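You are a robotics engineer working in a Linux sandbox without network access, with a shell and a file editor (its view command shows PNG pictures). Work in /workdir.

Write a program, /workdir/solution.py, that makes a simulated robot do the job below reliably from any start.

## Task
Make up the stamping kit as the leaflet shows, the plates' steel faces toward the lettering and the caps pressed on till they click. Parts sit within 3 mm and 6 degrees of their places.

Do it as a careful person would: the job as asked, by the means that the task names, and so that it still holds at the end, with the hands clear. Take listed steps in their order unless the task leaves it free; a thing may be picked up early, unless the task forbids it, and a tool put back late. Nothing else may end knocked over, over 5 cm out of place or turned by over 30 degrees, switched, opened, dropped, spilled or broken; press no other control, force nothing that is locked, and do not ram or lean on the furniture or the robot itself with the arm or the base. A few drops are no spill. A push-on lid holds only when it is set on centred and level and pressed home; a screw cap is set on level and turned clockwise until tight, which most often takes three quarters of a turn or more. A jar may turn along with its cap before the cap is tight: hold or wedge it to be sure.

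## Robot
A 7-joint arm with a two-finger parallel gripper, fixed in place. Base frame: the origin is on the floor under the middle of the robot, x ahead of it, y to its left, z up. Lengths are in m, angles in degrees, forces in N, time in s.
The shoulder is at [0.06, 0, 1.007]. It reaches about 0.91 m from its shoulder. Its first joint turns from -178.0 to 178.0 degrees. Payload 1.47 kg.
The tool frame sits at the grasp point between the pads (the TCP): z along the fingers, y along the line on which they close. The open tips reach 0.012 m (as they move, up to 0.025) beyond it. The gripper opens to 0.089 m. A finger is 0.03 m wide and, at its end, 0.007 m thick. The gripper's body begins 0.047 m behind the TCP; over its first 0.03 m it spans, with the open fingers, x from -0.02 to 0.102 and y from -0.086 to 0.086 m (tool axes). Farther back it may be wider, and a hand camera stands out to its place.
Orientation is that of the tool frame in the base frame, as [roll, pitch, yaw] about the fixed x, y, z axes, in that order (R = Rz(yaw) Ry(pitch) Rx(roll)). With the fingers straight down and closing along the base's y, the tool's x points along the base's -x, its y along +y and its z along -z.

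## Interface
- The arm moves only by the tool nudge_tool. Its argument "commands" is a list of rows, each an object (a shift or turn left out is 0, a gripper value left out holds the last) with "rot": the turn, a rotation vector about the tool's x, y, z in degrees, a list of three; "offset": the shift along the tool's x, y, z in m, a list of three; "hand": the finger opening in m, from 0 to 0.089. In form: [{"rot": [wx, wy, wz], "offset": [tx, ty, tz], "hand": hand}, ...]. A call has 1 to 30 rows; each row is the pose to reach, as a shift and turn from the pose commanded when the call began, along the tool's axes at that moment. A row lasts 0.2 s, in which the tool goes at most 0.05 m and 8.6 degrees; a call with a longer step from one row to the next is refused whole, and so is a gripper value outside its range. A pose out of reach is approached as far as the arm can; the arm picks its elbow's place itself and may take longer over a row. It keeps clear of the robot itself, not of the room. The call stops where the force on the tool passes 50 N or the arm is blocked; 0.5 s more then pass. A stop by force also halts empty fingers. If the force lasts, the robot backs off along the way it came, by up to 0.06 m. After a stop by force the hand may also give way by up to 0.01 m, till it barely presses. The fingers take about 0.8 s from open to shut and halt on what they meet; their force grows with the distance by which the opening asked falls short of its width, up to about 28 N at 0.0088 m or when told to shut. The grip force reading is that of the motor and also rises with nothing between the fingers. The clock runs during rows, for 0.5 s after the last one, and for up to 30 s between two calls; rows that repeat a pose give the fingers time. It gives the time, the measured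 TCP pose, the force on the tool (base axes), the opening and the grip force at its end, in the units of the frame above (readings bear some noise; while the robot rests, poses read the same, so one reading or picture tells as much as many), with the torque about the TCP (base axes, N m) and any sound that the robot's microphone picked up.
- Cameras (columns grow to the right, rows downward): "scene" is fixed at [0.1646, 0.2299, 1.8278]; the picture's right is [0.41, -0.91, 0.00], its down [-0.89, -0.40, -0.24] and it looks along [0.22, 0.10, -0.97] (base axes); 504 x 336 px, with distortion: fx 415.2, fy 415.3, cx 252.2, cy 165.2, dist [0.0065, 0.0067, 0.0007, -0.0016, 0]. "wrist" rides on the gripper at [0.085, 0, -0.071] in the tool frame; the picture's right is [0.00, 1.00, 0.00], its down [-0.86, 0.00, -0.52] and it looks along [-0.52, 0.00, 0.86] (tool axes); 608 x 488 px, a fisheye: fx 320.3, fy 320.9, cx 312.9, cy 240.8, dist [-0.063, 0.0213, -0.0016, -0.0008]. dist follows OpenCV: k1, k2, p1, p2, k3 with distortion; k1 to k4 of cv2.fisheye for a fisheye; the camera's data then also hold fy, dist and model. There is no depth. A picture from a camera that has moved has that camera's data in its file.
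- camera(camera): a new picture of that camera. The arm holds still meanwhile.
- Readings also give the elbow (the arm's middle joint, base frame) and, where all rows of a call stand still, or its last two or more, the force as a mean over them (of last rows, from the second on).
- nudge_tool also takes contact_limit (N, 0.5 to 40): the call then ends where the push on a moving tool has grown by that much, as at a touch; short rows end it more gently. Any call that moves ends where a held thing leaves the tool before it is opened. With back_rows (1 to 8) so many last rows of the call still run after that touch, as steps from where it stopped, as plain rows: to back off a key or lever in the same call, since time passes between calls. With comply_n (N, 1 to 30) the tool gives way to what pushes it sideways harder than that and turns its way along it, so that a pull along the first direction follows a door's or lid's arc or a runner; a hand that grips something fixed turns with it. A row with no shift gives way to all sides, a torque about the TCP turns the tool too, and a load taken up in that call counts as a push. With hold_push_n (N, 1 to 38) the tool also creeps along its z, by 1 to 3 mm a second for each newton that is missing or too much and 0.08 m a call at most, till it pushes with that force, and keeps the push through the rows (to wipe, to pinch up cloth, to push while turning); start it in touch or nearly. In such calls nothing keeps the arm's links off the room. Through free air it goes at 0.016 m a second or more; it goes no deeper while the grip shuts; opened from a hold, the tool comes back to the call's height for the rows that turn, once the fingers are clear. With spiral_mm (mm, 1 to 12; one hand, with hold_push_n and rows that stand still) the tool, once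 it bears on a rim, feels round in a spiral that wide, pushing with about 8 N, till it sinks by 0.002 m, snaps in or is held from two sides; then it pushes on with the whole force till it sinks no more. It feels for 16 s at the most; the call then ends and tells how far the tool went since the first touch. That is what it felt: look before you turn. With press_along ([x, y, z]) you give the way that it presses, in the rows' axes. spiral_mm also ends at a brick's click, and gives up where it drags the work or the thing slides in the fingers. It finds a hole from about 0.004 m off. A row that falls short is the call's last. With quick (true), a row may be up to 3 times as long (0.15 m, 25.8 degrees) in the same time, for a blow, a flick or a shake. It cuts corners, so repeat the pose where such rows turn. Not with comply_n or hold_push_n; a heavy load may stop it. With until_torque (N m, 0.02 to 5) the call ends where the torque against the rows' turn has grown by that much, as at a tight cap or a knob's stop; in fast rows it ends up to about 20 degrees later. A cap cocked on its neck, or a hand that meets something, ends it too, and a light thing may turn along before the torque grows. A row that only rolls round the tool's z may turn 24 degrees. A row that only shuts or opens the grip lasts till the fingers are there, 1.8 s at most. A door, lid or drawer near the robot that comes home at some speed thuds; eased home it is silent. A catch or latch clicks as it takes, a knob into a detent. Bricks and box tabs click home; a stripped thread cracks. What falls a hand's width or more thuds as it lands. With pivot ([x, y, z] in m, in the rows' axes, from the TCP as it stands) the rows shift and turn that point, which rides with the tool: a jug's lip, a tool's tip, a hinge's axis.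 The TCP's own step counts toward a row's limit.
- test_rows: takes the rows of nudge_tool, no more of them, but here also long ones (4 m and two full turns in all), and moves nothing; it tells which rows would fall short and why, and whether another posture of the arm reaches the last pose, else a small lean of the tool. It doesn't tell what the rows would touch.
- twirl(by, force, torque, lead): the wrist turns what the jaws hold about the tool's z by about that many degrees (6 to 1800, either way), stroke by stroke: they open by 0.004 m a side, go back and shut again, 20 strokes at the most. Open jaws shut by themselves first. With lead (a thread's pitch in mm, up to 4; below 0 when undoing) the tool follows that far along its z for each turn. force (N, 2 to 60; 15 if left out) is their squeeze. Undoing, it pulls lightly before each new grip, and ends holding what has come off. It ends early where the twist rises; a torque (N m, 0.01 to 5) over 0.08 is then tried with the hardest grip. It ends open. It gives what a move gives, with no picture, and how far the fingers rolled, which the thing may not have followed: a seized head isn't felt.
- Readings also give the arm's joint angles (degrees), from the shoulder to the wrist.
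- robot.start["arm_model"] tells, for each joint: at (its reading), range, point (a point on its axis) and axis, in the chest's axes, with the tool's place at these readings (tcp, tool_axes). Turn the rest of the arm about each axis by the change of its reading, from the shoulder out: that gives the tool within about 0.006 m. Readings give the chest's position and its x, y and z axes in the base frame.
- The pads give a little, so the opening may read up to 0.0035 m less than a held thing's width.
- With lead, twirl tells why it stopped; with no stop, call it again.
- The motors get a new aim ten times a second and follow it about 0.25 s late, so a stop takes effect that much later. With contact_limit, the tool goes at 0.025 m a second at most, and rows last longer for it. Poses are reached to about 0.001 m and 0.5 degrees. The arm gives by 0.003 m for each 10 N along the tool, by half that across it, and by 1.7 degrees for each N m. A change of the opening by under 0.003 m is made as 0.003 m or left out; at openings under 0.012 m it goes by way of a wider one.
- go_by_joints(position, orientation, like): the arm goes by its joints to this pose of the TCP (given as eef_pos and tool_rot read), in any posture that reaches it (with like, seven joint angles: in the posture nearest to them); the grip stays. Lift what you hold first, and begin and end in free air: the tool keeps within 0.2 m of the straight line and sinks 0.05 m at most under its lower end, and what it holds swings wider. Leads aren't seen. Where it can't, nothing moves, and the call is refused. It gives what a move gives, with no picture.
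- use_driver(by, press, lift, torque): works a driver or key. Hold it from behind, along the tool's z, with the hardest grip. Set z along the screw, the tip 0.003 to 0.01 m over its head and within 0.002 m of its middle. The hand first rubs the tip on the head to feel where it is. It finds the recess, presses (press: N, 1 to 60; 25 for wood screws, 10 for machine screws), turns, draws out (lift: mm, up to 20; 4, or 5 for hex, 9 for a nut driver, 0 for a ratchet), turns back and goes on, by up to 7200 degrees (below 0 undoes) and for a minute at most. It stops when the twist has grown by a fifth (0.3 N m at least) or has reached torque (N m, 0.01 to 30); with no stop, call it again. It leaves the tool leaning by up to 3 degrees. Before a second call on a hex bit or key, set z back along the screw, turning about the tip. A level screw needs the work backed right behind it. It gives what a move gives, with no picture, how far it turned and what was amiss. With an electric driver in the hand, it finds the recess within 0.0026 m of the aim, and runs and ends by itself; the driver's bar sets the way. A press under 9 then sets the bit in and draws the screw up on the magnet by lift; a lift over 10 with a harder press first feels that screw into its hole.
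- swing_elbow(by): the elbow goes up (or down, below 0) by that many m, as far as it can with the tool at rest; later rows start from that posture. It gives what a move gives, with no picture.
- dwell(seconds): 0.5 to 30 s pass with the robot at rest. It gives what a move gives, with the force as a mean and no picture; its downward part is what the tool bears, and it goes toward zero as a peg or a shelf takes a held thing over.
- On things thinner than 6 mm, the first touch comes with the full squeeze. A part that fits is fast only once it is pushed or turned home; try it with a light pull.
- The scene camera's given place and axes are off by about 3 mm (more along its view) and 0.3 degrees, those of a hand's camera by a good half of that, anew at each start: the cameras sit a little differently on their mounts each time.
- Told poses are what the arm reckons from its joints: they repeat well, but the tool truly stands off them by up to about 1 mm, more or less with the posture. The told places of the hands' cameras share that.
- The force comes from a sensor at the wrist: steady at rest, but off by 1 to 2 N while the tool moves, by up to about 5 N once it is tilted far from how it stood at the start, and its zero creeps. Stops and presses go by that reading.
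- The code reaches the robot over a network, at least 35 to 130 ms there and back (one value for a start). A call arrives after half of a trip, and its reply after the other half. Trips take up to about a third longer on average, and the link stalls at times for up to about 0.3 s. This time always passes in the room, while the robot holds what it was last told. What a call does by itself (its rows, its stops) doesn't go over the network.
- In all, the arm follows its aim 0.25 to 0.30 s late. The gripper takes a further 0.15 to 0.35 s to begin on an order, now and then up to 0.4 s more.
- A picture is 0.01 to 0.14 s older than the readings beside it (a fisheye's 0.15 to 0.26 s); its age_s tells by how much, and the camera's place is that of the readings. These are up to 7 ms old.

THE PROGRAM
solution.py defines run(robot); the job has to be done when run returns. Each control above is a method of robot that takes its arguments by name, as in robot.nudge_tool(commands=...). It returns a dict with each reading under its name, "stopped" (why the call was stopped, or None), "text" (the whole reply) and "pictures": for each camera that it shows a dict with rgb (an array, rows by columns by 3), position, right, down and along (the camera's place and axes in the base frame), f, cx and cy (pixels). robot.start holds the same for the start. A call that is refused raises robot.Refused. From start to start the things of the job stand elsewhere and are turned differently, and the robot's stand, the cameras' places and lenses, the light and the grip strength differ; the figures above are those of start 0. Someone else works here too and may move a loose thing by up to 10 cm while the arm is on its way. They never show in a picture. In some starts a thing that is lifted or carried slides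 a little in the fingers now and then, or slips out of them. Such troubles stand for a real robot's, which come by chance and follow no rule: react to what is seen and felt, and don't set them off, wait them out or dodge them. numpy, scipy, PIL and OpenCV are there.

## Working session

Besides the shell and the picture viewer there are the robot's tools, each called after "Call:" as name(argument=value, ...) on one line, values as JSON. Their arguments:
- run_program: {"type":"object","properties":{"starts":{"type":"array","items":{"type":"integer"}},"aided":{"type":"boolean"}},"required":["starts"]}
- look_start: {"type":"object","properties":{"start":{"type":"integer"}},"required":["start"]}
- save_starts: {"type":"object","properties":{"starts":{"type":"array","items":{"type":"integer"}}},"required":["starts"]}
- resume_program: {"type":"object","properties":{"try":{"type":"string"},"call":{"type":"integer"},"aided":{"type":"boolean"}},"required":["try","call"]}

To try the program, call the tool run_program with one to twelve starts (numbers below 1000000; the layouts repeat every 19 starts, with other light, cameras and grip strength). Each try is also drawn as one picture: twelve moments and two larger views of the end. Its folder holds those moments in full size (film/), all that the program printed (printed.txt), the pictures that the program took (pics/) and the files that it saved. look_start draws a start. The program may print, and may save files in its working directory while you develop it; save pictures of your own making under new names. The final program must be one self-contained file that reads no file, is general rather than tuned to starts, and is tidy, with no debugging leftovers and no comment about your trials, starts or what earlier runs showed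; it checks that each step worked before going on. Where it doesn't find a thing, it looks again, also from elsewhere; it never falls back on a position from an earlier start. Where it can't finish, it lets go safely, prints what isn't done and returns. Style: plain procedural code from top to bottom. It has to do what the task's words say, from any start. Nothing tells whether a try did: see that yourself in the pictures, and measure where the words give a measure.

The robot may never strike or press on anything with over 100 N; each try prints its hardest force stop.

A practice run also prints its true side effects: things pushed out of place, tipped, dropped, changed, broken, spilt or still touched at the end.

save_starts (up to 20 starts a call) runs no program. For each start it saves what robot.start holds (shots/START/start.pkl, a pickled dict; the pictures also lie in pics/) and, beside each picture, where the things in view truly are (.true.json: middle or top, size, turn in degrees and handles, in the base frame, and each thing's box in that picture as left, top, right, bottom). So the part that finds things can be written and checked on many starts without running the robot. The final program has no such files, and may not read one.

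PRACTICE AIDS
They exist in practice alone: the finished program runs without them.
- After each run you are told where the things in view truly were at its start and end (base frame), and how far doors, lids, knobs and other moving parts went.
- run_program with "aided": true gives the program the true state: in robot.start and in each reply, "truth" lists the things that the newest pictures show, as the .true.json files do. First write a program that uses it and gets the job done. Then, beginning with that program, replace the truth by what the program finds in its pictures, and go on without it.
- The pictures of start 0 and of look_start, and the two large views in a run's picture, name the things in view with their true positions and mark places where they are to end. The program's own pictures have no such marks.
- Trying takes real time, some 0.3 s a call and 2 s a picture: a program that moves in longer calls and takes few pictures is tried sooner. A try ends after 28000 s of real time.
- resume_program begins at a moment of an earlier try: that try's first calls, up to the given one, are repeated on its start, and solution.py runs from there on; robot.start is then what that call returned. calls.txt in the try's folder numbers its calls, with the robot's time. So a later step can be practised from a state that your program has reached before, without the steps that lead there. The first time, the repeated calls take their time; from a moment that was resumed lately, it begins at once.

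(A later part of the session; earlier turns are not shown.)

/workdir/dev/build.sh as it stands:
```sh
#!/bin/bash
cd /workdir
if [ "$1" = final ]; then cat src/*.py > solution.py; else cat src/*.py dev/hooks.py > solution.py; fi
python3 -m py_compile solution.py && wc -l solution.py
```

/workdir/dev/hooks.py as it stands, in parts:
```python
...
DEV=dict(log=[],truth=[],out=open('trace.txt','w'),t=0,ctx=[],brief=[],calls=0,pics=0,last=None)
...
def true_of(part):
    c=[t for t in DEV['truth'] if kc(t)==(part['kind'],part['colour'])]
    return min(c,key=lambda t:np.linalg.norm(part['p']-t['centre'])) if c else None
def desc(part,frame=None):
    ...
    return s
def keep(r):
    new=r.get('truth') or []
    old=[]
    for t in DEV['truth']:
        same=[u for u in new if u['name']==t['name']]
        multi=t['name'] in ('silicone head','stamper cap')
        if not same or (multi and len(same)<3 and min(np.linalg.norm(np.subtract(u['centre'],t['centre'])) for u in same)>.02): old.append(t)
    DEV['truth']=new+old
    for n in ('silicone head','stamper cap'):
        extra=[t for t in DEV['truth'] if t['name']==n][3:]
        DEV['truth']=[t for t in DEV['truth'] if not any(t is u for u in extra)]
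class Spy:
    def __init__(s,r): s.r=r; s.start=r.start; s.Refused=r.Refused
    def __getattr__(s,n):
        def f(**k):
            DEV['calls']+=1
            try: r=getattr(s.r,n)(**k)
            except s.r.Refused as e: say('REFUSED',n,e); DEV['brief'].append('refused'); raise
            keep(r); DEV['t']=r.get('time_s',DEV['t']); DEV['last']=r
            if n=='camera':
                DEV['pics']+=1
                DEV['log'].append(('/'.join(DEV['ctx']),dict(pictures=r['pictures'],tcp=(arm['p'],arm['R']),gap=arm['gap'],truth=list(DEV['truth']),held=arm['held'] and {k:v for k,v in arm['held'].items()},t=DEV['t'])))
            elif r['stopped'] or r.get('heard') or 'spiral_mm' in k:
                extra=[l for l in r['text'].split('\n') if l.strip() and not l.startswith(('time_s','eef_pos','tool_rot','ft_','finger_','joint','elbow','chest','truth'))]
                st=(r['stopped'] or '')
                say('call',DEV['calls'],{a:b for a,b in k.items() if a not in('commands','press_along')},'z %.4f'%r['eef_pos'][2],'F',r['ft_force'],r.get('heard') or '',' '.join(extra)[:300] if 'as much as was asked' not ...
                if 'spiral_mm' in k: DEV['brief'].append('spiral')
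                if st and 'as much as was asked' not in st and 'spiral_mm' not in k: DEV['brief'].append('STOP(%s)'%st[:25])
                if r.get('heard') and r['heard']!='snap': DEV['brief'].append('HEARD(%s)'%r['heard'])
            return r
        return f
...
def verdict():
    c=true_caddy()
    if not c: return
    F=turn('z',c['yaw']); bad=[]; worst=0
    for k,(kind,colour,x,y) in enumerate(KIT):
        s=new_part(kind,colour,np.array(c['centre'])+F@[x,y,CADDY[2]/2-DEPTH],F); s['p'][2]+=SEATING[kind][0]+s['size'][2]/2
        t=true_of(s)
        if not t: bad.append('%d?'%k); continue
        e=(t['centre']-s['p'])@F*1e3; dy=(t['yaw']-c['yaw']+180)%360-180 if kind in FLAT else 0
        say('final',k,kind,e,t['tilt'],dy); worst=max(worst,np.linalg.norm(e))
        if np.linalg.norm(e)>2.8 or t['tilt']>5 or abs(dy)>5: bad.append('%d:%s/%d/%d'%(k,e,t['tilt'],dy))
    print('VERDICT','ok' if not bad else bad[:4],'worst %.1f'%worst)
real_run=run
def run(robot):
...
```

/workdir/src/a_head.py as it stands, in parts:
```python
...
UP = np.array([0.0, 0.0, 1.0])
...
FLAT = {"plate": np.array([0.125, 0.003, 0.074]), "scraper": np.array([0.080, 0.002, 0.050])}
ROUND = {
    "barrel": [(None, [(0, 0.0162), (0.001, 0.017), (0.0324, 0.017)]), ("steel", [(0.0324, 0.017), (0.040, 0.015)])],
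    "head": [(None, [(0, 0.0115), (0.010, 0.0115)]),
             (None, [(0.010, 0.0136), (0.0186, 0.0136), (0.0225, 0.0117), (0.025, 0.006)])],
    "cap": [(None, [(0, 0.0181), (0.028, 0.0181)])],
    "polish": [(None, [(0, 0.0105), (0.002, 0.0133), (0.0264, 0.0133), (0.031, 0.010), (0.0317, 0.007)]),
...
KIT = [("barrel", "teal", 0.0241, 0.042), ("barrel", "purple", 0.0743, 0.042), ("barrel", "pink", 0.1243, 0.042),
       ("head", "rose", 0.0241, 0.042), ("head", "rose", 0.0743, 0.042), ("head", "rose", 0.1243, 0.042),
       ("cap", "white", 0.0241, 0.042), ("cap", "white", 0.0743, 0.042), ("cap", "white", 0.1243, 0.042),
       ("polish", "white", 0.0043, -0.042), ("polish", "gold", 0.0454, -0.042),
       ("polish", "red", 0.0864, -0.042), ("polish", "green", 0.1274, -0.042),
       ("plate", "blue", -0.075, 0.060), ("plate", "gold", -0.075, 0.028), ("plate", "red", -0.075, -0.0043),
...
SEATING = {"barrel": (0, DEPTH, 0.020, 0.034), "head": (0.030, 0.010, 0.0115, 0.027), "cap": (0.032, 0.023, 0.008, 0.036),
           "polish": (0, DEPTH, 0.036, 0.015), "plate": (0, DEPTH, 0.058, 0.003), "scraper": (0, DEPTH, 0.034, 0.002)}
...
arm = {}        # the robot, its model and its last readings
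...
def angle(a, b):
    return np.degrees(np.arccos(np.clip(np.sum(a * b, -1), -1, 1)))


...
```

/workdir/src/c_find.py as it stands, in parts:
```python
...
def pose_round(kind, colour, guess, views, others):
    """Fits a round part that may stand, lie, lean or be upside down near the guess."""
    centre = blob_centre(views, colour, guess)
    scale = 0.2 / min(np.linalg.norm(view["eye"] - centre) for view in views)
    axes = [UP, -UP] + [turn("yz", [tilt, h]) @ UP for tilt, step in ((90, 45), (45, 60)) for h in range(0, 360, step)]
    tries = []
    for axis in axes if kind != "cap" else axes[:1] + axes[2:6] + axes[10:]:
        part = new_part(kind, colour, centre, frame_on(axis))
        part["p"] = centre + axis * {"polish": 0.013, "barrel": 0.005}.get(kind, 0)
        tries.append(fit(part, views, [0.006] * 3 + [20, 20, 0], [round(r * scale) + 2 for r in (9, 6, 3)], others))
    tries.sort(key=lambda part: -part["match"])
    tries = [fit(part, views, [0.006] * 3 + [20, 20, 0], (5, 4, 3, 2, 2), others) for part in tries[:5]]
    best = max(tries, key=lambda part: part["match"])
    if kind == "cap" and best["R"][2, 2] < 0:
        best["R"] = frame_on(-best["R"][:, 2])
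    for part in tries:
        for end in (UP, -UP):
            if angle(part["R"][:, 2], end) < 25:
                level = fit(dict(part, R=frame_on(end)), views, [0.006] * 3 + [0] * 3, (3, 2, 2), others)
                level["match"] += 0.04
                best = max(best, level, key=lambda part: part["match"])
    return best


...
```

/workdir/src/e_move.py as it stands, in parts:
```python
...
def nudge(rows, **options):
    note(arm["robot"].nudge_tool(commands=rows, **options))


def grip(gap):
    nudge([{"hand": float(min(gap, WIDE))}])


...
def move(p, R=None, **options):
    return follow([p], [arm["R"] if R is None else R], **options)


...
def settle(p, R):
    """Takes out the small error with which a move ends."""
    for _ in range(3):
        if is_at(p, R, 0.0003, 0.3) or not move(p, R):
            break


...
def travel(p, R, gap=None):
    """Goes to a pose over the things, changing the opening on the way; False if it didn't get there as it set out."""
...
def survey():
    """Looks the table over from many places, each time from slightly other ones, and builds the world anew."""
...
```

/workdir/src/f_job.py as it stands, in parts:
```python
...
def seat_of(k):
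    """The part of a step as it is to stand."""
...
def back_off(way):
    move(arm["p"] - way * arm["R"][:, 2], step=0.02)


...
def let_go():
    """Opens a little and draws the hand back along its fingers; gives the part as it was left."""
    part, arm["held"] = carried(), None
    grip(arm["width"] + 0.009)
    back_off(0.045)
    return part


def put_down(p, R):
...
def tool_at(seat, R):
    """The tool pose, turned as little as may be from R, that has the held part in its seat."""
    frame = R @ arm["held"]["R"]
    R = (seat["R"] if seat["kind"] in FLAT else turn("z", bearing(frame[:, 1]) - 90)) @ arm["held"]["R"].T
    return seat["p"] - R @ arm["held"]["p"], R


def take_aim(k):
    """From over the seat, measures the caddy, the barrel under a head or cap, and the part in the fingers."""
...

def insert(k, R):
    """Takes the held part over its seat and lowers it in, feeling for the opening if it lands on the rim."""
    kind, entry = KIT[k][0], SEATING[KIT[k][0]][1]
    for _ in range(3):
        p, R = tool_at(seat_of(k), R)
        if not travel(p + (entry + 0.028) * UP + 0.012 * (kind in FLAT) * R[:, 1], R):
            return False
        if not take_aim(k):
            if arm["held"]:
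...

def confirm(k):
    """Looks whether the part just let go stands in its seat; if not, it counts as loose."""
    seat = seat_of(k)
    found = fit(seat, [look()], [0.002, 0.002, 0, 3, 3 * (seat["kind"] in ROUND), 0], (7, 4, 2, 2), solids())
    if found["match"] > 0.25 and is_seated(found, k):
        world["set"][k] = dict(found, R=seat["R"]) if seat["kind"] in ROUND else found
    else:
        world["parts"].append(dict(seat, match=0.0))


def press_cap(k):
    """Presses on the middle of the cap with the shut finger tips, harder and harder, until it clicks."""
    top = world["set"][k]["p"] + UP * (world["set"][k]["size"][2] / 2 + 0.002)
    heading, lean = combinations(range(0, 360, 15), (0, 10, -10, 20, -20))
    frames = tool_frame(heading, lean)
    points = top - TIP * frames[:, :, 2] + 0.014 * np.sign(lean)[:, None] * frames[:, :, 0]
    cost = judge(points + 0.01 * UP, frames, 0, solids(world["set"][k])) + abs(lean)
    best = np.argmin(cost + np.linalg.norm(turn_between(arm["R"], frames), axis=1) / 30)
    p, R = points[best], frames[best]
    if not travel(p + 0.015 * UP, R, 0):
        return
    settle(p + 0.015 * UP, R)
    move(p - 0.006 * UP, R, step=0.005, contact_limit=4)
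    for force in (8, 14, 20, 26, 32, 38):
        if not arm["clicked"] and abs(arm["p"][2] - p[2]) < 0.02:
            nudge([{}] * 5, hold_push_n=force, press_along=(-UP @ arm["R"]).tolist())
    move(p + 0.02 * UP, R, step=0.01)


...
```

```bash
cd /workdir; cut -c1-230 runs/011_start14/trace.txt | grep -v "touch$" | head -150
```

```text
   7.9  first look True mount [-0.2  0.6 -1.6]
  61.0  SURVEY True caddy m 0.53 err [-0.7 -0.9  0.5] dyaw 0.6 leaflet 0.91 mats 2 heaps 1 parts 17 set 0
  61.0      blue plate [0.227 0.567 0.786] tilt 2 m 0.43 n 1053 | err [-1.2 -0.1  1. ] true tilt 0 dyaw -0
  61.0      gold plate [0.274 0.614 0.787] tilt 1 m 0.33 n 915 | err [-2.3 -0.6  2.2] true tilt 0 dyaw 1
  61.0      white cap [0.651 0.096 0.763] tilt 0 m 0.84 n 144 | err [ 81.5 -85.2   1. ] true tilt 0
  61.0      white cap [0.611 0.139 0.763] tilt 0 m 0.69 n 144 | err [ 41.2 -41.7   0.6] true tilt 0
  61.0      gold polish [0.104 0.573 0.773] tilt 0 m 0.75 n 233 | err [-1.9  0.3 -4.4] true tilt 0
  61.0  === step 0 ('barrel', 'teal') call 42
  87.4   examine True teal barrel [0.657 0.180 0.769] tilt 0 m 0.55 n 192 | err [-0.3 -0.8  0.5] true tilt 0
  87.4   plan_seating 6.0 ('head -47 tilt 0', 0.049, 'head 46 tilt 0')
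 111.0   pick True gap 0.034 teal barrel [0.657 0.181 0.809] tilt 0 m 0.55 n 192 | err [-0.1 -0.3 -0.3] true tilt 0
 115.9    aim True caddy m 0.60 err [-1.  -0.5 -0.5] dyaw 0.5 held teal barrel [0.436 0.367 0.818] tilt 0 m 0.55 n 192 | err [-0.7  0.3 -0.8] true tilt 0
 125.1   insert True
 126.1   confirm teal barrel [0.436 0.368 0.775] tilt 0 m 0.70 n 46 | err [-0.5  0.3  0.5] true tilt 0
 126.1  === step 1 ('barrel', 'purple') call 75
 146.2   examine True purple barrel [0.699 0.138 0.769] tilt 0 m 0.48 n 198 | err [ 0.9 -0.3  0.5] true tilt 0
 146.2   plan_seating 5.1 ('head 23 tilt 0', 0.049, 'head -44 tilt 0')
 166.8   pick True gap 0.034 purple barrel [0.697 0.138 0.808] tilt 0 m 0.48 n 198 | err [-0.6 -0.1 -0.2] true tilt 0
 172.7    aim True caddy m 0.68 err [-0.1 -0.  -0.5] dyaw 0.5 held purple barrel [0.472 0.333 0.819] tilt 0 m 0.48 n 198 | err [-0.8  0.2 -0.9] true tilt 0
 195.3    call 106 {'hold_push_n': 9, 'spiral_mm': 4} z 0.7997 F [8.2, 1.4, 6.2]  mean force: [0.28, 0.31, 6.57] the tool went since the first touch: [-0.0066, -0.0106, 0.0002]
 198.1   insert True
 199.1   confirm None
 221.6   examine True purple barrel [0.467 0.323 0.775] tilt 0 m 0.58 n 135 | err [ 1. -0.  1.] true tilt 0
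 221.6   plan_seating 9.0 ('head 119 tilt 0', 0.049, 'head -44 tilt 0')
 244.7   pick True gap 0.0337 purple barrel [0.466 0.322 0.815] tilt 1 m 0.58 n 135 | err [-0.4 -0.2 -0.7] true tilt 0
 253.9    aim True caddy m 0.70 err [-0.3 -0.5 -0.5] dyaw 0.1 held purple barrel [0.473 0.333 0.818] tilt 0 m 0.58 n 135 | err [-0.6 -0.  -1.4] true tilt 1
 263.7   insert True
 264.7   confirm purple barrel [0.467 0.323 0.775] tilt 0 m 0.82 n 45 | err [0.4 0.3 0.5] true tilt 0
 264.7  === step 2 ('barrel', 'pink') call 146
 277.6   examine True pink barrel [0.618 0.248 0.769] tilt 0 m 0.64 n 133 | err [-0.4 -0.4  0.5] true tilt 0
 277.6   plan_seating 5.2 ('head 3 tilt 0', 0.049, 'head -47 tilt 0')
 295.8   pick True gap 0.0333 pink barrel [0.617 0.247 0.808] tilt 0 m 0.64 n 133 | err [-0.7 -0.  -1.2] true tilt 0
 300.4    aim True caddy m 0.65 err [-0.6 -0.5 -0.5] dyaw -0.0 held pink barrel [0.501 0.287 0.818] tilt 0 m 0.64 n 133 | err [-0.9  0.3 -0.2] true tilt 0
 320.6    call 172 {'hold_push_n': 9, 'spiral_mm': 4} z 0.8001 F [5.9, 3.9, 7.1]  mean force: [0.07, -0.31, 6.36] the tool went since the first touch: [-0.0029, -0.0106, 0.0002]
 323.9   insert True
 324.9   confirm None
 347.7   examine True pink barrel [0.500 0.276 0.775] tilt 0 m 0.57 n 137 | err [1.  0.1 1. ] true tilt 0
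 347.7   plan_seating 8.7 ('head -47 tilt 0', 0.049, 'head -47 tilt 0')
 363.7   pick True gap 0.0337 pink barrel [0.500 0.277 0.816] tilt 0 m 0.57 n 137 | err [ 0.  -0.2 -1.4] true tilt 0
 366.0    aim True caddy m 0.63 err [-0.7 -0.6 -0.6] dyaw 0.2 held pink barrel [0.501 0.286 0.817] tilt 0 m 0.57 n 137 | err [-0.1 -0.4 -1.4] true tilt 0
 388.3    call 207 {'hold_push_n': 9, 'spiral_mm': 4} z 0.7997 F [8.0, 0.1, 7.0]  mean force: [1.24, -0.47, 6.62] the tool went since the first touch: [-0.0067, -0.0068, 0.0002]
 391.1   insert True
 392.2   confirm None
 414.6   examine True pink barrel [0.495 0.270 0.775] tilt 0 m 0.58 n 136 | err [0.9 0.4 1. ] true tilt 0
 414.6   plan_seating 8.8 ('head -57 tilt 0', 0.049, 'head -49 tilt 0')
 430.2   pick True gap 0.034 pink barrel [0.494 0.271 0.815] tilt 0 m 0.58 n 136 | err [-0.1 -0.2 -0.9] true tilt 0
 432.6    aim True caddy m 0.66 err [-0.2 -0.7 -0.5] dyaw 0.4 held pink barrel [0.501 0.277 0.819] tilt 0 m 0.58 n 136 | err [-0.3  0.1 -0.7] true tilt 0
 442.0    call 242 {'hold_push_n': 9, 'spiral_mm': 4} z 0.7990 F [0.8, 0.2, -0.5]  mean force: [-0.77, -0.63, 4.18] the tool went since the first touch: [-0.0004, -0.0002, -0.0139] stopped in row 5: it sank and bears again, or is 
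 444.4   insert True
 445.4   confirm pink barrel [0.496 0.271 0.775] tilt 0 m 0.82 n 45 | err [-0.   0.4  0.5] true tilt 0
 445.4  === step 3 ('head', 'rose') call 246
 468.7   examine True rose head [0.568 0.095 0.762] tilt 6 m 0.54 n 146 | err [ 1.3 -0.3  1.2] true tilt 0
 468.7   plan_seating 10.7 ('head 29 tilt 6', 0.041999999999999996, 'head 129 tilt 0')
 489.8   pick True gap 0.0251 rose head [0.567 0.095 0.802] tilt 6 m 0.54 n 146 | err [-0.5  0.6 -1.4] true tilt 0
 494.9    aim True caddy m 0.71 err [-1.2 -0.8 -0.5] dyaw 0.0 held rose head [0.434 0.349 0.835] tilt 0 m 0.54 n 146 | err [-1.   0.2 -1.4] true tilt 7 ||  err [-0.6 -1.1 -0.5] true tilt 0
 503.7   insert True
 504.7   confirm rose head [0.432 0.347 0.797] tilt 0 m 0.91 n 33 | err [ 0.6 -2.2  0. ] true tilt 0
 504.7  === step 4 ('head', 'rose') call 281
 527.8   examine True rose head [0.620 0.061 0.761] tilt 0 m 0.60 n 145 | err [-0.9 -1.   0. ] true tilt 0
 527.8   plan_seating 10.7 ('head 43 tilt 0', 0.041999999999999996, 'head -51 tilt 0')
 545.8   pick True gap 0.0257 rose head [0.620 0.060 0.801] tilt 0 m 0.60 n 145 | err [-2.1  0.2 -0.9] true tilt 0
 553.1    aim True caddy m 0.67 err [-0.2 -0.7 -0.5] dyaw 0.5 held rose head [0.464 0.308 0.835] tilt 0 m 0.60 n 145 | err [-1.4 -0.6 -1. ] true tilt 0 ||  err [-0.2 -0.4 -0.5] true tilt 0
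 562.3   insert True
 563.3   confirm rose head [0.464 0.310 0.797] tilt 0 m 0.94 n 33 | err [-0.2  1.4  0. ] true tilt 0
 563.3  === step 5 ('head', 'rose') call 315
 581.1   examine True rose head [0.483 0.188 0.754] tilt 90 m 0.57 n 156 | err [-0.7  0.1  1.2] true tilt 90
 581.1   plan_staging 42.1 ('head 137 tilt 23', 0.041999999999999996, [0.537, 0.101, 0.776], 'head 105 tilt 62')
 597.1   pick True gap 0.0251 rose head [0.483 0.188 0.794] tilt 90 m 0.57 n 156 | err [ 0.4  0.1 -0.9] true tilt 90
 605.9   put_down held False rose head [0.532 0.120 0.769] tilt 0 m 0.57 n 156 | err [0.  0.  7.6] true tilt 0
 623.1   examine True rose head [0.533 0.120 0.762] tilt 5 m 0.61 n 98 | err [0.9 0.1 0.9] true tilt 0
 623.1   plan_seating 10.7 ('head 19 tilt 5', 0.041999999999999996, 'head -51 tilt 0')
 640.9   pick True gap 0.0261 rose head [0.532 0.119 0.803] tilt 5 m 0.61 n 98 | err [-0.7  0.9 -1.8] true tilt 0
 646.3    aim True caddy m 0.64 err [-0.3 -0.5 -0.5] dyaw 0.4 held rose head [0.495 0.272 0.834] tilt 0 m 0.61 n 98 | err [-1.  -0.1 -1.2] true tilt 5 ||  err [ 0.  -0.4 -0.5] true tilt 0
 657.6    call 368 {'hold_push_n': 9, 'spiral_mm': 4} z 0.8225 F [0.4, 1.3, 0.1]  mean force: [-0.86, 0.98, 5.72] the tool went since the first touch: [-0.0026, -0.0012, -0.0081] stopped in row 5: it sank and bears again, or is he
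 660.0   insert True
 661.0   confirm rose head [0.496 0.272 0.797] tilt 0 m 0.93 n 33 | err [0.1 1.8 0. ] true tilt 0
 661.0  === step 6 ('cap', 'white') call 372
 673.1   examine True white cap [0.570 0.181 0.763] tilt 0 m 0.69 n 96 | err [0.1 0.5 0.5] true tilt 0
 673.1   plan_seating 7.2 ('head -27 tilt 0', 0.051, 'head 119 tilt 0')
 691.2   pick True gap 0.0353 white cap [0.571 0.181 0.802] tilt 0 m 0.69 n 96 | err [-0.1  0.2 -0.4] true tilt 0
 698.5    aim True caddy m 0.73 err [-1.3 -0.7 -0.5] dyaw 0.0 held white cap [0.431 0.351 0.852] tilt 0 m 0.69 n 96 | err [-0.5 -0.1 -0. ] true tilt 0 ||  err [-1.3 -0.3 -0.5] true tilt 0
 708.0   insert True
 709.0   confirm white cap [0.431 0.346 0.801] tilt 0 m 0.70 n 35 | err [-0.1 -2.  -1.5] true tilt 0
 722.4    call 412 {'hold_push_n': 20} z 0.8385 F [-3.0, -3.7, 20.0] snap mean force: [-2.55, -3.41, 19.01] heard: snap
 723.6   press True
 723.6  === step 7 ('cap', 'white') call 413
 742.2   examine True white cap [0.613 0.138 0.763] tilt 0 m 0.56 n 142 | err [ 42.  -43.3 -39.5] true tilt 0
 742.2   plan_seating 7.1 ('head -27 tilt 0', 0.051, 'head -51 tilt 0')
 760.6   pick True gap 0.0353 white cap [0.612 0.138 0.803] tilt 0 m 0.56 n 142 | err [56.4 19.7 -0.8] true tilt 0
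 764.6    aim True caddy m 0.72 err [-0.  -0.8 -0.6] dyaw 0.5 held white cap [0.464 0.307 0.852] tilt 0 m 0.56 n 142 | err [ 52.4   0.3 -24.4] true tilt 0 ||  err [-0.  -0.5 -0.6] true tilt 0
 774.2   insert True
 775.3   confirm white cap [0.464 0.311 0.801] tilt 0 m 0.90 n 36 | err [ 33.1 -36.7   0.5] true tilt 0
 787.2    call 455 {'hold_push_n': 14} z 0.8393 F [-2.4, -2.1, 14.0] snap mean force: [-2.07, -1.83, 12.99] heard: snap
 788.5   press True
 788.5  === step 8 ('cap', 'white') call 456
 801.6   examine True white cap [0.654 0.095 0.763] tilt 0 m 0.64 n 95 | err [ 82.6 -86.  -39.5] true tilt 0
 801.6   plan_seating 6.8 ('head 13 tilt 0', 0.051, 'head -51 tilt 0')
 818.6   pick True gap 0.036 white cap [0.653 0.095 0.802] tilt 0 m 0.64 n 95 | err [ 60.7 102.1  -0.2] true tilt 0
 824.2    aim True caddy m 0.73 err [-0.3 -0.7 -0.5] dyaw 0.5 held white cap [0.497 0.271 0.852] tilt 0 m 0.64 n 95 | err [101.3  -1.6 -24.6] true tilt 0 ||  err [-0.6 -0.9 -0.5] true tilt 0
 848.5    call 483 {'hold_push_n': 9, 'spiral_mm': 4} z 0.8199 F [0.5, 1.3, 6.7]  mean force: [1.07, 0.11, 6.41] the tool went since the first touch: [-0.0014, 0.0009, -0.0004]
 851.8   insert True
 852.8   confirm white cap [0.496 0.272 0.801] tilt 0 m 0.93 n 35 | err [ 64.8 -76.4   0.5] true tilt 0
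 864.3    call 496 {'hold_push_n': 14} z 0.8389 F [-2.9, -1.1, 13.9] snap mean force: [-2.48, -0.98, 12.8] heard: snap
 865.5   press True
 865.5  === step 9 ('polish', 'white') call 497
 892.1   examine True white polish [0.172 0.480 0.778] tilt 0 m 0.53 n 248 | err [0.4 0.5 0.5] true tilt 0
 892.1   plan_seating 1.1 ('head 153 tilt 0', 0.03, 'head 49 tilt 0')
 915.2   pick True gap 0.0155 white polish [0.171 0.479 0.818] tilt 0 m 0.53 n 248 | err [-0.4 -0.2 -0.8] true tilt 1
 920.7    aim True caddy m 0.72 err [-0.5 -0.1 -0.5] dyaw 0.3 held white polish [0.354 0.310 0.828] tilt 0 m 0.53 n 248 | err [ 0.2 -0.4 -0.1] true tilt 1
 930.1   insert True
 931.3   confirm white polish [0.353 0.310 0.784] tilt 0 m 0.90 n 65 | err [-0.2 -0.4  0.5] true tilt 0
 931.3  === step 10 ('polish', 'gold') call 533
 943.6   examine True gold polish [0.106 0.572 0.778] tilt 0 m 0.74 n 172 | err [-0.3 -0.7  0.5] true tilt 0
 943.6   plan_seating 1.4 ('head 83 tilt 0', 0.03, 'head 129 tilt 0')
 959.5   pick True gap 0.0152 gold polish [0.106 0.572 0.818] tilt 0 m 0.74 n 172 | err [-0.7 -0.3 -0.4] true tilt 0
 965.7    aim True caddy m 0.69 err [-1.6 -0.9 -0.6] dyaw 0.5 held gold polish [0.380 0.277 0.827] tilt 0 m 0.74 n 172 | err [-0.2  0.5 -0.9] true tilt 0
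 975.0   insert True
 976.2   confirm gold polish [0.380 0.276 0.784] tilt 0 m 0.75 n 65 | err [-0.3 -0.7  0.5] true tilt 0
 976.2  === step 11 ('polish', 'red') call 563
 989.2   examine True red polish [0.233 0.468 0.778] tilt 0 m 0.65 n 159 | err [-0.3  0.7  0.5] true tilt 0
 989.2   plan_seating 1.5 ('head 73 tilt 0', 0.03, 'head -51 tilt 0')
1005.6   pick True gap 0.0155 red polish [0.233 0.466 0.818] tilt 0 m 0.65 n 159 | err [-0.6  0.2 -0.7] true tilt 0
1011.6    aim True caddy m 0.71 err [ 0.6 -1.1 -0.6] dyaw 0.4 held red polish [0.407 0.245 0.827] tilt 0 m 0.65 n 159 | err [-0.2  0.2 -0.6] true tilt 0
1025.9    call 589 {'hold_push_n': 9, 'spiral_mm': 4} z 0.8157 F [1.4, 0.2, -0.6]  mean force: [-0.47, -0.21, 5.19] the tool went since the first touch: [-0.0012, -0.0031, 0.0004] stopped in row 5: it sank and bears again, or is h
1028.3   insert True
1029.3   confirm red polish [0.407 0.246 0.784] tilt 0 m 0.70 n 65 | err [ 0.5 -0.   0.5] true tilt 0
1029.3  === step 12 ('polish', 'green') call 593
1042.1   examine True green polish [0.128 0.500 0.778] tilt 0 m 0.66 n 172 | err [-0.9 -0.5  0.5] true tilt 0
1042.1   plan_seating 1.4 ('head 83 tilt 0', 0.03, 'head -51 tilt 0')
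1057.8   pick True gap 0.0155 green polish [0.129 0.500 0.818] tilt 0 m 0.66 n 172 | err [-0.3  0.6 -1. ] true tilt 0
1067.7    aim True caddy m 0.63 err [-0.9 -0.6 -0.6] dyaw 0.2 held green polish [0.434 0.216 0.827] tilt 0 m 0.66 n 172 | err [-0.4 -0.4 -0.3] true tilt 1
1077.1   insert True
1078.1   confirm green polish [0.433 0.214 0.784] tilt 0 m 0.83 n 64 | err [0.6 0.5 0.5] true tilt 0
1078.1  === step 13 ('plate', 'blue') call 624
1091.0   examine True blue plate [0.227 0.568 0.786] tilt 1 m 0.62 n 123 | err [-0.7  0.7  1.4] true tilt 0 dyaw -0
1091.0   plan_seating 2.2 ('head 135 tilt 1', 0.018, 'head 129 tilt 0')
1104.8   pick True gap 0.0026 blue plate [0.227 0.568 0.826] tilt 1 m 0.62 n 123 | err [ 0.6  0.3 -1.1] true tilt 0 dyaw -0
1109.0    aim True caddy m 0.70 err [-1.7 -1.3 -0.6] dyaw 0.1 held blue plate [0.392 0.442 0.835] tilt 0 m 0.62 n 123 | err [ 0.3 -0.  -1.5] true tilt 1 dyaw 0
1118.7    call 649 {'hold_push_n': 9, 'spiral_mm': 4} z 0.8455 F [1.6, -0.2, -0.9]  mean force: [0.68, 0.54, 5.84] the tool went since the first touch: [-0.0013, 0.0026, -0.0062] stopped in row 5: it sank and bears again, or is he
1122.5    aim True caddy m 0.67 err [-1.5 -1.3 -0.6] dyaw 0.1 held blue plate [0.392 0.441 0.836] tilt 0 m 0.62 n 123 | err [ 1.5 -0.3 -0.8] true tilt 2 dyaw -0
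1145.3    call 659 {'hold_push_n': 9, 'spiral_mm': 4} z 0.8446 F [-2.9, 1.8, 5.9]  mean force: [1.76, 0.43, 6.33] the tool went since the first touch: [0.0018, 0.002, -0.0048]
1149.1    aim True caddy m 0.68 err [-1.9 -1.3 -0.6] dyaw 0.1 held blue plate [0.392 0.441 0.836] tilt 0 m 0.62 n 123 | err [2.3 0.1 0. ] true tilt 5 dyaw 0
1172.7    call 670 {'hold_push_n': 9, 'spiral_mm': 4} z 0.8441 F [3.1, -1.2, 7.1]  mean force: [1.4, 0.38, 6.22] the tool went since the first touch: [0.0013, -0.0019, -0.0025]
1174.2   insert False
1182.0    put_down held False blue plate [0.227 0.568 0.792] tilt 0 m 0.62 n 123 | err [-3.1  3.6 -0.4] true tilt 7 dyaw 45
1201.2   examine False blue plate [0.227 0.568 0.792] tilt 0 m 0.62 n 123 | err [-3.1  3.6 -0.4] true tilt 7 dyaw 45
1256.8   SURVEY True caddy m 0.47 err [-0.4 -1.1  0.6] dyaw 0.2 leaflet 0.94 mats 2 heaps 1 parts 4 set 13
1256.8       blue plate [0.228 0.564 0.793] tilt 7 m 0.43 n 1030 | err [-1.6  0.4  0.6] true tilt 7 dyaw -0
1256.8       gold plate [0.275 0.615 0.787] tilt 2 m 0.42 n 739 | err [-1.4  0.1  1.7] true tilt 0 dyaw -0
1256.8       red plate [0.253 0.595 0.786] tilt 9 m 0.38 n 741 | err [1.2 4.2 0.5] true tilt 0 dyaw -1
```

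View /workdir/runs/011_start14/film.png

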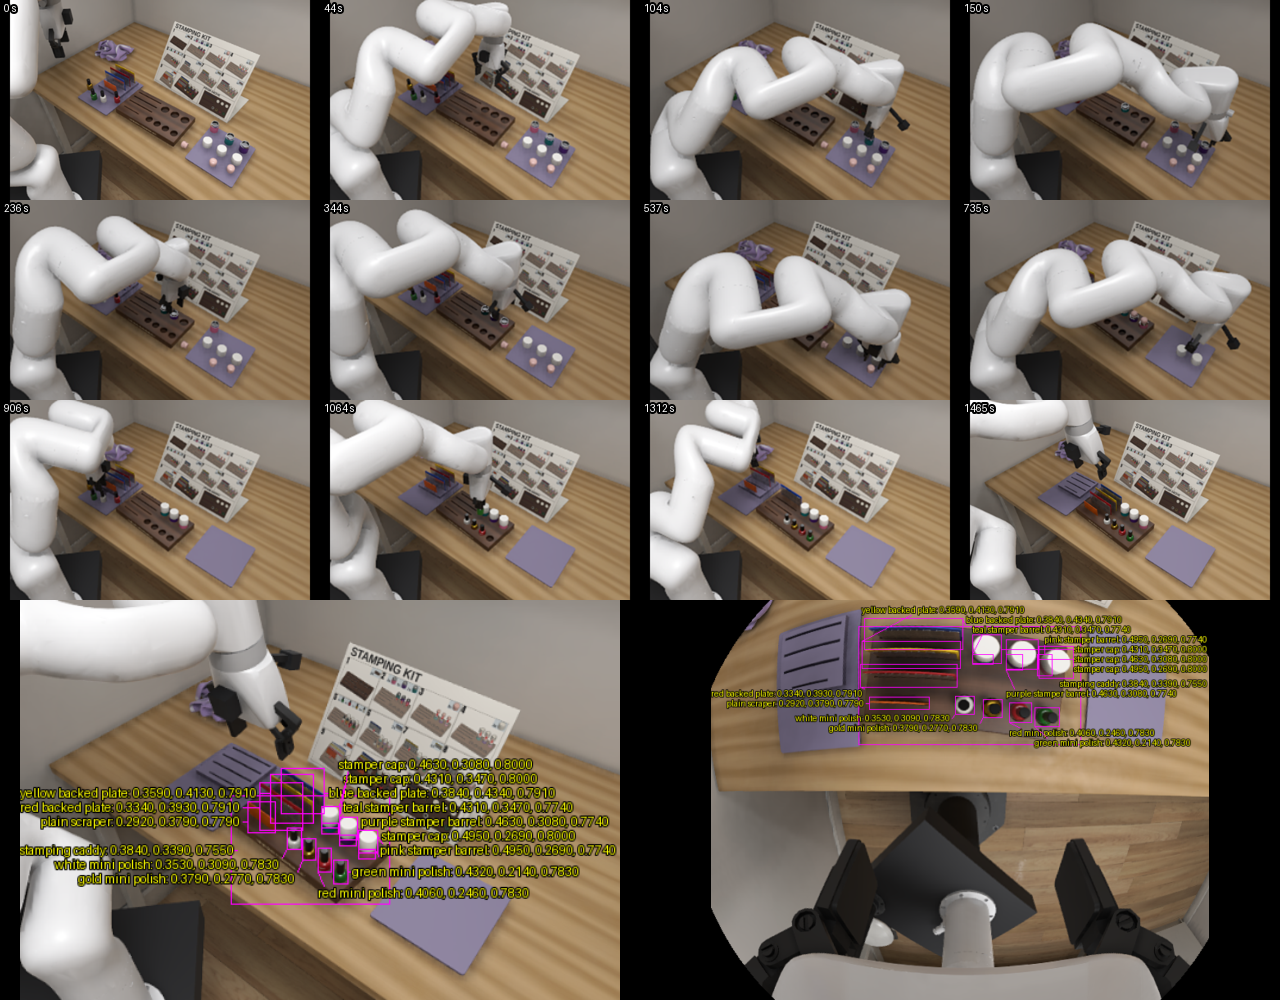

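```bash
cd /workdir; grep -E "aim|call [0-9]+ \{|step" runs/011_start14/trace.txt | sed -E "s/held [a-z]+ [a-z]+ \[[^|]*\|//; s/mean force.*touch:/ went/" | cut -c1-170 | awk '/step 1 /,/step 3 /;/step 8 /,/step 9 /;/step 11 /,/step 12 /;/step 13 /,0'; echo; grep -E "first|aim|call [0-9]+ \{|confirm|final" runs/011_start16/trace.txt | sed -E "s/held [a-z]+ [a-z]+ \[[^|]*\|//; s/mean force.*//" | cut -c1-170 | grep -v "hold_push"
```

```text
 126.1  === step 1 ('barrel', 'purple') call 75
 172.7    aim True caddy m 0.68 err [-0.1 -0.  -0.5] dyaw 0.5  err [-0.8  0.2 -0.9] true tilt 0
 179.0    call 105 {'contact_limit': 5} z 0.8127 F [0.4, 0.3, -0.8]  touch
 195.3    call 106 {'hold_push_n': 9, 'spiral_mm': 4} z 0.7997 F [8.2, 1.4, 6.2]   went [-0.0066, -0.0106, 0.0002]
 253.9    aim True caddy m 0.70 err [-0.3 -0.5 -0.5] dyaw 0.1  err [-0.6 -0.  -1.4] true tilt 1
 260.8    call 142 {'contact_limit': 5} z 0.7993 F [0.6, 0.1, 0.0]  touch
 264.7  === step 2 ('barrel', 'pink') call 146
 300.4    aim True caddy m 0.65 err [-0.6 -0.5 -0.5] dyaw -0.0  err [-0.9  0.3 -0.2] true tilt 0
 305.8    call 171 {'contact_limit': 5} z 0.8128 F [0.7, 0.1, -0.7]  touch
 320.6    call 172 {'hold_push_n': 9, 'spiral_mm': 4} z 0.8001 F [5.9, 3.9, 7.1]   went [-0.0029, -0.0106, 0.0002]
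 366.0    aim True caddy m 0.63 err [-0.7 -0.6 -0.6] dyaw 0.2  err [-0.1 -0.4 -1.4] true tilt 0
 372.1    call 206 {'contact_limit': 5} z 0.8128 F [0.7, 0.2, -0.7]  touch
 388.3    call 207 {'hold_push_n': 9, 'spiral_mm': 4} z 0.7997 F [8.0, 0.1, 7.0]   went [-0.0067, -0.0068, 0.0002]
 432.6    aim True caddy m 0.66 err [-0.2 -0.7 -0.5] dyaw 0.4  err [-0.3  0.1 -0.7] true tilt 0
 438.7    call 241 {'contact_limit': 5} z 0.8130 F [0.2, 0.1, -0.1]  touch
 442.0    call 242 {'hold_push_n': 9, 'spiral_mm': 4} z 0.7990 F [0.8, 0.2, -0.5]   went [-0.0004, -0.0002, -0.0139] stopped in row 5: it sank and bears again, or is held
 445.4  === step 3 ('head', 'rose') call 246
 788.5  === step 8 ('cap', 'white') call 456
 824.2    aim True caddy m 0.73 err [-0.3 -0.7 -0.5] dyaw 0.5  err [101.3  -1.6 -24.6] true tilt 0 ||  err [-0.6 -0.9 -0.5] true tilt 0
 831.0    call 482 {'contact_limit': 5} z 0.8257 F [1.4, 0.9, -1.3]  touch
 848.5    call 483 {'hold_push_n': 9, 'spiral_mm': 4} z 0.8199 F [0.5, 1.3, 6.7]   went [-0.0014, 0.0009, -0.0004]
 861.1    call 494 {'contact_limit': 4} z 0.8402 F [1.6, 0.5, -0.2]  touch
 864.3    call 496 {'hold_push_n': 14} z 0.8389 F [-2.9, -1.1, 13.9] snap mean force: [-2.48, -0.98, 12.8] heard: snap
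 865.5  === step 9 ('polish', 'white') call 497
 976.2  === step 11 ('polish', 'red') call 563
1011.6    aim True caddy m 0.71 err [ 0.6 -1.1 -0.6] dyaw 0.4  err [-0.2  0.2 -0.6] true tilt 0
1017.9    call 588 {'contact_limit': 5} z 0.8298 F [1.1, 0.6, -0.6]  touch
1025.9    call 589 {'hold_push_n': 9, 'spiral_mm': 4} z 0.8157 F [1.4, 0.2, -0.6]   went [-0.0012, -0.0031, 0.0004] stopped in row 5: it sank and bears again, or is held 
1029.3  === step 12 ('polish', 'green') call 593
1078.1  === step 13 ('plate', 'blue') call 624
1109.0    aim True caddy m 0.70 err [-1.7 -1.3 -0.6] dyaw 0.1  err [ 0.3 -0.  -1.5] true tilt 1 dyaw 0
1113.6    call 648 {'contact_limit': 5} z 0.8526 F [2.2, 0.3, -1.0]  touch
1118.7    call 649 {'hold_push_n': 9, 'spiral_mm': 4} z 0.8455 F [1.6, -0.2, -0.9]   went [-0.0013, 0.0026, -0.0062] stopped in row 5: it sank and bears again, or is held
1122.5    aim True caddy m 0.67 err [-1.5 -1.3 -0.6] dyaw 0.1  err [ 1.5 -0.3 -0.8] true tilt 2 dyaw -0
1128.1    call 658 {'contact_limit': 5} z 0.8507 F [2.0, 0.2, -1.2]  touch
1145.3    call 659 {'hold_push_n': 9, 'spiral_mm': 4} z 0.8446 F [-2.9, 1.8, 5.9]   went [0.0018, 0.002, -0.0048]
1149.1    aim True caddy m 0.68 err [-1.9 -1.3 -0.6] dyaw 0.1  err [2.3 0.1 0. ] true tilt 5 dyaw 0
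1155.5    call 669 {'contact_limit': 5} z 0.8468 F [2.3, 0.1, -0.6]  touch
1172.7    call 670 {'hold_push_n': 9, 'spiral_mm': 4} z 0.8441 F [3.1, -1.2, 7.1]   went [0.0013, -0.0019, -0.0025]
1179.6     call 673 {'contact_limit': 4} z 0.8374 F [1.4, -0.2, -1.0]  touch
1295.9    aim True caddy m 0.70 err [-1.9 -1.3 -0.6] dyaw 0.0  err [ 0.5  0.  -0.9] true tilt 0 dyaw 0
1302.8    call 748 {'contact_limit': 5} z 0.8374 F [1.5, 0.3, -1.1]  touch
1306.3  === step 14 ('plate', 'gold') call 752
1343.1    aim True caddy m 0.64 err [-2.1 -1.6 -0.6] dyaw 0.2  err [-0.6  0.2 -0.9] true tilt 0 dyaw 0
1350.0    call 779 {'contact_limit': 5} z 0.8367 F [2.2, 0.1, -0.9]  touch
1353.5  === step 15 ('plate', 'red') call 783
1382.7    aim True caddy m 0.62 err [-1.2 -1.6 -0.6] dyaw 0.2  err [-0.5  0.5 -1.3] true tilt 0 dyaw 0
1389.5    call 806 {'contact_limit': 5} z 0.8375 F [2.0, 0.0, -1.6]  touch
1392.9  === step 16 ('scraper', 'orange') call 810
1423.5    aim True caddy m 0.53 err [-1.1 -1.3 -0.6] dyaw 0.2  err [-0.6 -0.2  0. ] true tilt 0 dyaw 0
1430.4    call 836 {'contact_limit': 5} z 0.8131 F [3.6, 1.4, -1.3]  touch

   8.8  first look True mount [ 0.   1.5 -3.4]
 112.5    aim True caddy m 0.63 err [ 0.1  0.2 -1.6] dyaw 0.1  err [ 1.2 -1.  -0.7] true tilt 0
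 123.0   confirm teal barrel [0.503 0.314 0.776] tilt 0 m 0.76 n 46 | err [0.5 1.  1.5] true tilt 0
 167.7    aim True caddy m 0.71 err [-0.3 -0.6 -1.7] dyaw -0.6  err [ 0.  -0.4 -1.8] true tilt 1
 178.0   confirm purple barrel [0.529 0.356 0.776] tilt 0 m 0.70 n 44 | err [-0.2  0.3  1.5] true tilt 0
 220.1    aim True caddy m 0.78 err [-1.4 -0.5 -1.5] dyaw 0.2  err [ 0.4 -0.9 -1.1] true tilt 0
 227.3    call 131 {'contact_limit': 5} z 0.8005 F [-0.3, 0.8, 0.6]  touch
 230.8   confirm pink barrel [0.555 0.397 0.776] tilt 0 m 0.76 n 45 | err [-0.1  0.2  1.5] true tilt 0
 265.7    aim True caddy m 0.76 err [-0.4 -0.4 -1.5] dyaw 0.5  err [-0.3 -0.1 -1.3] true tilt 0 ||  err [ 0.5 -0.5 -1.5] true tilt 0
 272.6    call 161 {'contact_limit': 5} z 0.8211 F [0.2, 0.0, 0.5]  touch
 276.3   confirm rose head [0.502 0.314 0.798] tilt 0 m 0.93 n 34 | err [-0.3 -0.3  1. ] true tilt 0
 312.5    aim True caddy m 0.75 err [-0.9 -0.3 -1.5] dyaw 0.4  err [-0.9 -0.6 -1.9] true tilt 0 ||  err [ 0.6 -0.4 -1.5] true tilt 0
 319.4    call 191 {'contact_limit': 5} z 0.8212 F [-0.4, -0.6, -0.1]  touch
 323.2   confirm rose head [0.529 0.357 0.798] tilt 0 m 0.94 n 34 | err [-1.  -0.5  1. ] true tilt 0
 365.3    aim True caddy m 0.80 err [-1.4 -0.4 -1.5] dyaw 0.2  err [-0.5 -0.8 -1.5] true tilt 0 ||  err [ 0.4  0.1 -1.5] true tilt 0
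 372.2    call 222 {'contact_limit': 5} z 0.8216 F [-0.1, 0.2, 0.5]  touch
 375.9   confirm rose head [0.555 0.397 0.798] tilt 0 m 0.94 n 34 | err [-0.7 -0.7  1. ] true tilt 0
 416.3    aim True caddy m 0.76 err [-0.4 -0.2 -1.5] dyaw 0.5  err [  56.2 -280.9  -89.5] true tilt 0 ||  err [ 0.4  0.3 -1.5] true tilt 0
 423.7    call 253 {'contact_limit': 5} z 0.8216 F [-0.3, 0.2, 0.9]  touch
 427.3   confirm white cap [0.502 0.314 0.802] tilt 0 m 0.92 n 37 | err [-204.9  200.5   39.5] true tilt 0
 435.6    call 264 {'contact_limit': 4} z 0.8405 F [0.0, 0.1, 0.8]  touch
 477.7    aim True caddy m 0.78 err [-0.8 -0.1 -1.5] dyaw 0.3  err [-0.  -0.2 -0.9] true tilt 1 ||  err [ 0.7 -0.4 -1.6] true tilt 0
 485.1    call 294 {'contact_limit': 5} z 0.8207 F [-0.2, 0.1, 0.6]  touch
 488.7   confirm white cap [0.529 0.356 0.802] tilt 0 m 0.86 n 36 | err [ 0.   0.2 -0.5] true tilt 0
 497.7    call 305 {'contact_limit': 4} z 0.8405 F [0.1, -0.1, 0.9]  touch
 550.9    aim True caddy m 0.78 err [-0.8 -0.2 -1.7] dyaw 0.3  err [ 50.2   0.9 -17.2] true tilt 0 ||  err [-0.2 -0.  -1.6] true tilt 0
 558.4    call 338 {'contact_limit': 5} z 0.8218 F [-0.2, 0.2, 0.4]  touch
 561.7   confirm white cap [0.556 0.398 0.802] tilt 0 m 0.92 n 36 | err [28.  41.7  1.5] true tilt 0
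 570.7    call 349 {'contact_limit': 4} z 0.8405 F [-0.1, 0.2, 0.4]  touch
 611.2    aim True caddy m 0.68 err [-0.1 -0.2 -1.5] dyaw 0.1  err [ 0.6 -0.7 -2.2] true tilt 1
 618.4    call 380 {'contact_limit': 5} z 0.8156 F [-0.3, 0.2, 0.6]  touch
 622.1   confirm white polish [0.561 0.252 0.785] tilt 0 m 0.91 n 65 | err [0.  0.1 1.5] true tilt 0
 665.0    aim True caddy m 0.71 err [ 0.6 -0.4 -1.5] dyaw 0.1  err [ 0.7 -0.6 -1.4] true tilt 0
 675.7   confirm gold polish [0.585 0.287 0.785] tilt 0 m 0.65 n 64 | err [0.7 0.8 1.5] true tilt 0
 710.2    aim True caddy m 0.58 err [ 0.5 -0.7 -1.5] dyaw 0.1  err [ 0.6  0.1 -1.6] true tilt 0
 720.8   confirm red polish [0.606 0.321 0.785] tilt 0 m 0.55 n 64 | err [0.2 0.2 1.5] true tilt 0
 756.9    aim True caddy m 0.75 err [-0.5 -1.2 -1.5] dyaw 0.1  err [ 0.2 -0.4 -1.5] true tilt 0
 762.5    call 469 {'contact_limit': 5} z 0.8168 F [0.1, 0.4, 0.2]  touch
 766.5   confirm green polish [0.627 0.355 0.785] tilt 0 m 0.62 n 64 | err [0.3 0.1 1.5] true tilt 0
 801.2    aim True caddy m 0.70 err [-0.1  0.5 -1.5] dyaw 0.4  err [ 0.8 -0.4 -1.3] true tilt 0 dyaw 0
 805.8    call 496 {'contact_limit': 5} z 0.8387 F [0.0, 0.4, 0.1]  touch
 809.4   confirm None
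 876.5    aim True caddy m 0.60 err [ 0.2  0.5 -1.5] dyaw 0.2  err [ 0.7 -0.  -2.2] true tilt 1 dyaw -0
 882.6    call 538 {'contact_limit': 5} z 0.8377 F [-0.1, -0.1, 0.2]  touch
 886.4   confirm gold plate [0.461 0.221 0.793] tilt 3 m 0.77 n 49 | err [-0.8 -0.   1.5] true tilt 4 dyaw 0
 931.7    aim True caddy m 0.59 err [-0.3 -0.1 -1.5] dyaw 0.4  err [ 0.4 -0.6 -1.6] true tilt 0 dyaw 0
 936.2    call 567 {'contact_limit': 5} z 0.8380 F [0.1, 0.4, -0.3]  touch
 939.7   confirm red plate [0.485 0.203 0.793] tilt 0 m 0.71 n 97 | err [-1.6 -2.3  1.5] true tilt 0 dyaw 0
 984.2    aim True caddy m 0.65 err [ 0.7  0.3 -1.5] dyaw 0.1  err [ 1.2 -0.  -1.3] true tilt 0 dyaw 0
 991.3    call 599 {'contact_limit': 5} z 0.8141 F [0.0, 0.3, 0.2]  touch
 995.1   confirm orange scraper [0.514 0.170 0.781] tilt 0 m 0.97 n 39 | err [0.2 0.9 1.5] true tilt 0 dyaw 0
1028.7  S17 |13 noconfirm |16
1028.7  final 0 barrel [-0.9 -0.7  0. ] 0 0
1028.7  final 1 barrel [-0.8  0.9  0. ] 0 0
1028.7  final 2 barrel [-1.7  0.6  0. ] 0 0
1028.7  final 3 head [-1.7 -1.2  0.5] 0 0
1028.7  final 4 head [-0.3  0.1  0.5] 0 0
1028.7  final 5 head [-1.2 -0.2  0.5] 0 0
1028.7  final 6 cap [49.4  0.9  0. ] 0 0
1028.7  final 7 cap [-0.8  0.9  0. ] 0 0
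1028.7  final 8 cap [-50.8   0.9   0. ] 0 0
1028.7  final 9 polish [-0.1  0.6  0. ] 0 0
1028.7  final 10 polish [-0.1 -0.2  0. ] 0 0
1028.7  final 11 polish [0.2 0.5 0. ] 0 0
1028.7  final 12 polish [-0.9  1.4  0. ] 0 0
1028.7  final 13 plate [-1.4  2.5  0. ] 5 0.0
1028.7  final 14 plate [-0.7 -3.2  0. ] 4 0.0
1028.7  final 15 plate [0.1 2.2 0. ] 5 0.0
1028.7  final 16 scraper [-1.  -0.6  0. ] 0 0.0
```

```bash
cd /workdir; python3 - <<'E'
s=open('dev/hooks.py').read()
i=s.index('def keep(r):'); j=s.index('class Spy')
s=s[:i]+'''def keep(r):
    new=r.get('truth') or []
    if 'pictures' in r and r['pictures']: DEV['recent']=(DEV.get('recent',[])+[new])[-4:]
    names={u['name'] for u in new}; multi=('silicone head','stamper cap')
    out=list(new)+[t for t in DEV['truth'] if t['name'] not in names and t['name'] not in multi]
    for T in DEV.get('recent',[])[::-1]:
        out+=[t for t in T if t['name'] in multi and all(u['name']!=t['name'] or np.linalg.norm(np.subtract(u['centre'],t['centre']))>.02 for u in out)]
    DEV['truth']=out
'''+s[j:]
s=s.replace('''    return min(c,key=lambda t:np.linalg.norm(part['p']-t['centre'])) if c else None''','''    t=min(c,key=lambda t:np.linalg.norm(part['p']-t['centre'])) if c else None
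    return None if t and part['kind'] in ('head','cap') and np.linalg.norm(part['p']-t['centre'])>.03 else t''')
s=s.replace("if not t: bad.append('%d?'%k); continue","if not t: (kind=='head' or bad.append('%d?'%k)); continue")
s=s.replace("real_run=run","""ONLY=None
if ONLY:
    real_step=do_step
    def do_step(k): return real_step(k) if k in ONLY else True
real_run=run""")
s=s.replace("        t=true_of(s)\n","        t=true_of(s)\n        if ONLY and k not in ONLY: continue\n")
open('dev/hooks.py','w').write(s)

s=open('src/c_find.py').read()
s=s.replace('''                level["match"] += 0.04
''','''                level["match"] += 0.15 if angle(part["R"][:, 2], end) < 11 else 0.04
''')
open('src/c_find.py','w').write(s)

s=open('src/f_job.py').read()
i=s.index('def insert(k, R):'); j=s.index('def confirm')
s=s[:i]+'''def push(force, rows=5, **options):
    nudge([{}] * rows, hold_push_n=force, press_along=(-UP @ arm["R"]).tolist(), **options)


def lower_in(p, R, kind):
    """Lowers the held part to its seat. On the rim, a round part is pushed and then stirred; a flat one is tried nearby."""
    entry = SEATING[kind][1]
    shifts = [(0, 0), (0, 1), (0, -1), (1, 0), (-1, 0), (1, 1), (-1, -1), (1, -1), (-1, 1)] if kind in FLAT else [(0, 0)]
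    for shift in shifts:
        aim = p + R @ np.r_[shift * np.array([0.002, 0.0013]), 0] * [1, 1, 0]
        if move(aim + (entry + 0.004) * UP, R, step=0.005, contact_limit=4):
            settle(aim + (entry + 0.004) * UP, R)
        if arm["held"]:
            move(aim - 0.003 * UP, R, step=0.003, contact_limit=2.5 if kind in FLAT else 5)
        if arm["held"] and p[2] + 0.003 < arm["p"][2] < p[2] + entry - 0.004 * (kind in FLAT) + 0.003 * (kind in ROUND):
            push(4 if kind in FLAT else 9, 8)
        if arm["held"] and kind in ROUND and arm["p"][2] > p[2] + 0.005:
            push(9, spiral_mm=4)
        if not arm["held"] or arm["p"][2] < p[2] + 0.005:
            return bool(arm["held"])
        move(arm["p"] * [1, 1, 0] + (p[2] + entry + 0.004) * UP, step=0.01)
    return False


def insert(k, R):
    """Takes the held part over its seat, lowers it in and lets it go."""
    kind, entry = KIT[k][0], SEATING[KIT[k][0]][1]
    for _ in range(3):
        p, R = tool_at(seat_of(k), R)
        if not travel(p + (entry + 0.028) * UP + 0.012 * (kind in FLAT) * R[:, 1], R):
            return False
        if take_aim(k):
            p, R = tool_at(seat_of(k), R)
            if move(p + (entry + 0.02) * UP, R) and lower_in(p, R, kind):
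                let_go()
                return True
            move(arm["p"] + 0.024 * UP, step=0.01)
        elif arm["held"]:
            survey()
        if not arm["held"]:
            return False
    return False


'''+s[j:]
s=s.replace('''            nudge([{}] * 5, hold_push_n=force, press_along=(-UP @ arm["R"]).tolist())''','''            push(force)''')
s=s.replace('''    grip(arm["width"] + 0.009)
    back_off(0.045)''','''    grip(arm["width"] + 0.009)
    if part["kind"] in FLAT:
        grip(arm["width"] + 0.002)
        grip(arm["width"] + 0.009)
    back_off(0.045)''')
open('src/f_job.py','w').write(s)
E
sed -i "s/elif r\['stopped'\] or r.get('heard') or 'spiral_mm' in k:/elif r['stopped'] or r.get('heard') or 'spiral_mm' in k or k.get('hold_push_n') in (4,9):/" dev/hooks.py
sed -i "s/                if 'spiral_mm' in k: DEV\['brief'\].append('spiral')/                if 'spiral_mm' in k: DEV['brief'].append('spiral')\n                elif k.get('hold_push_n') in (4,9): DEV['brief'].append('push')/" dev/hooks.py
dev/build.sh
```

```text
1384 solution.py
```

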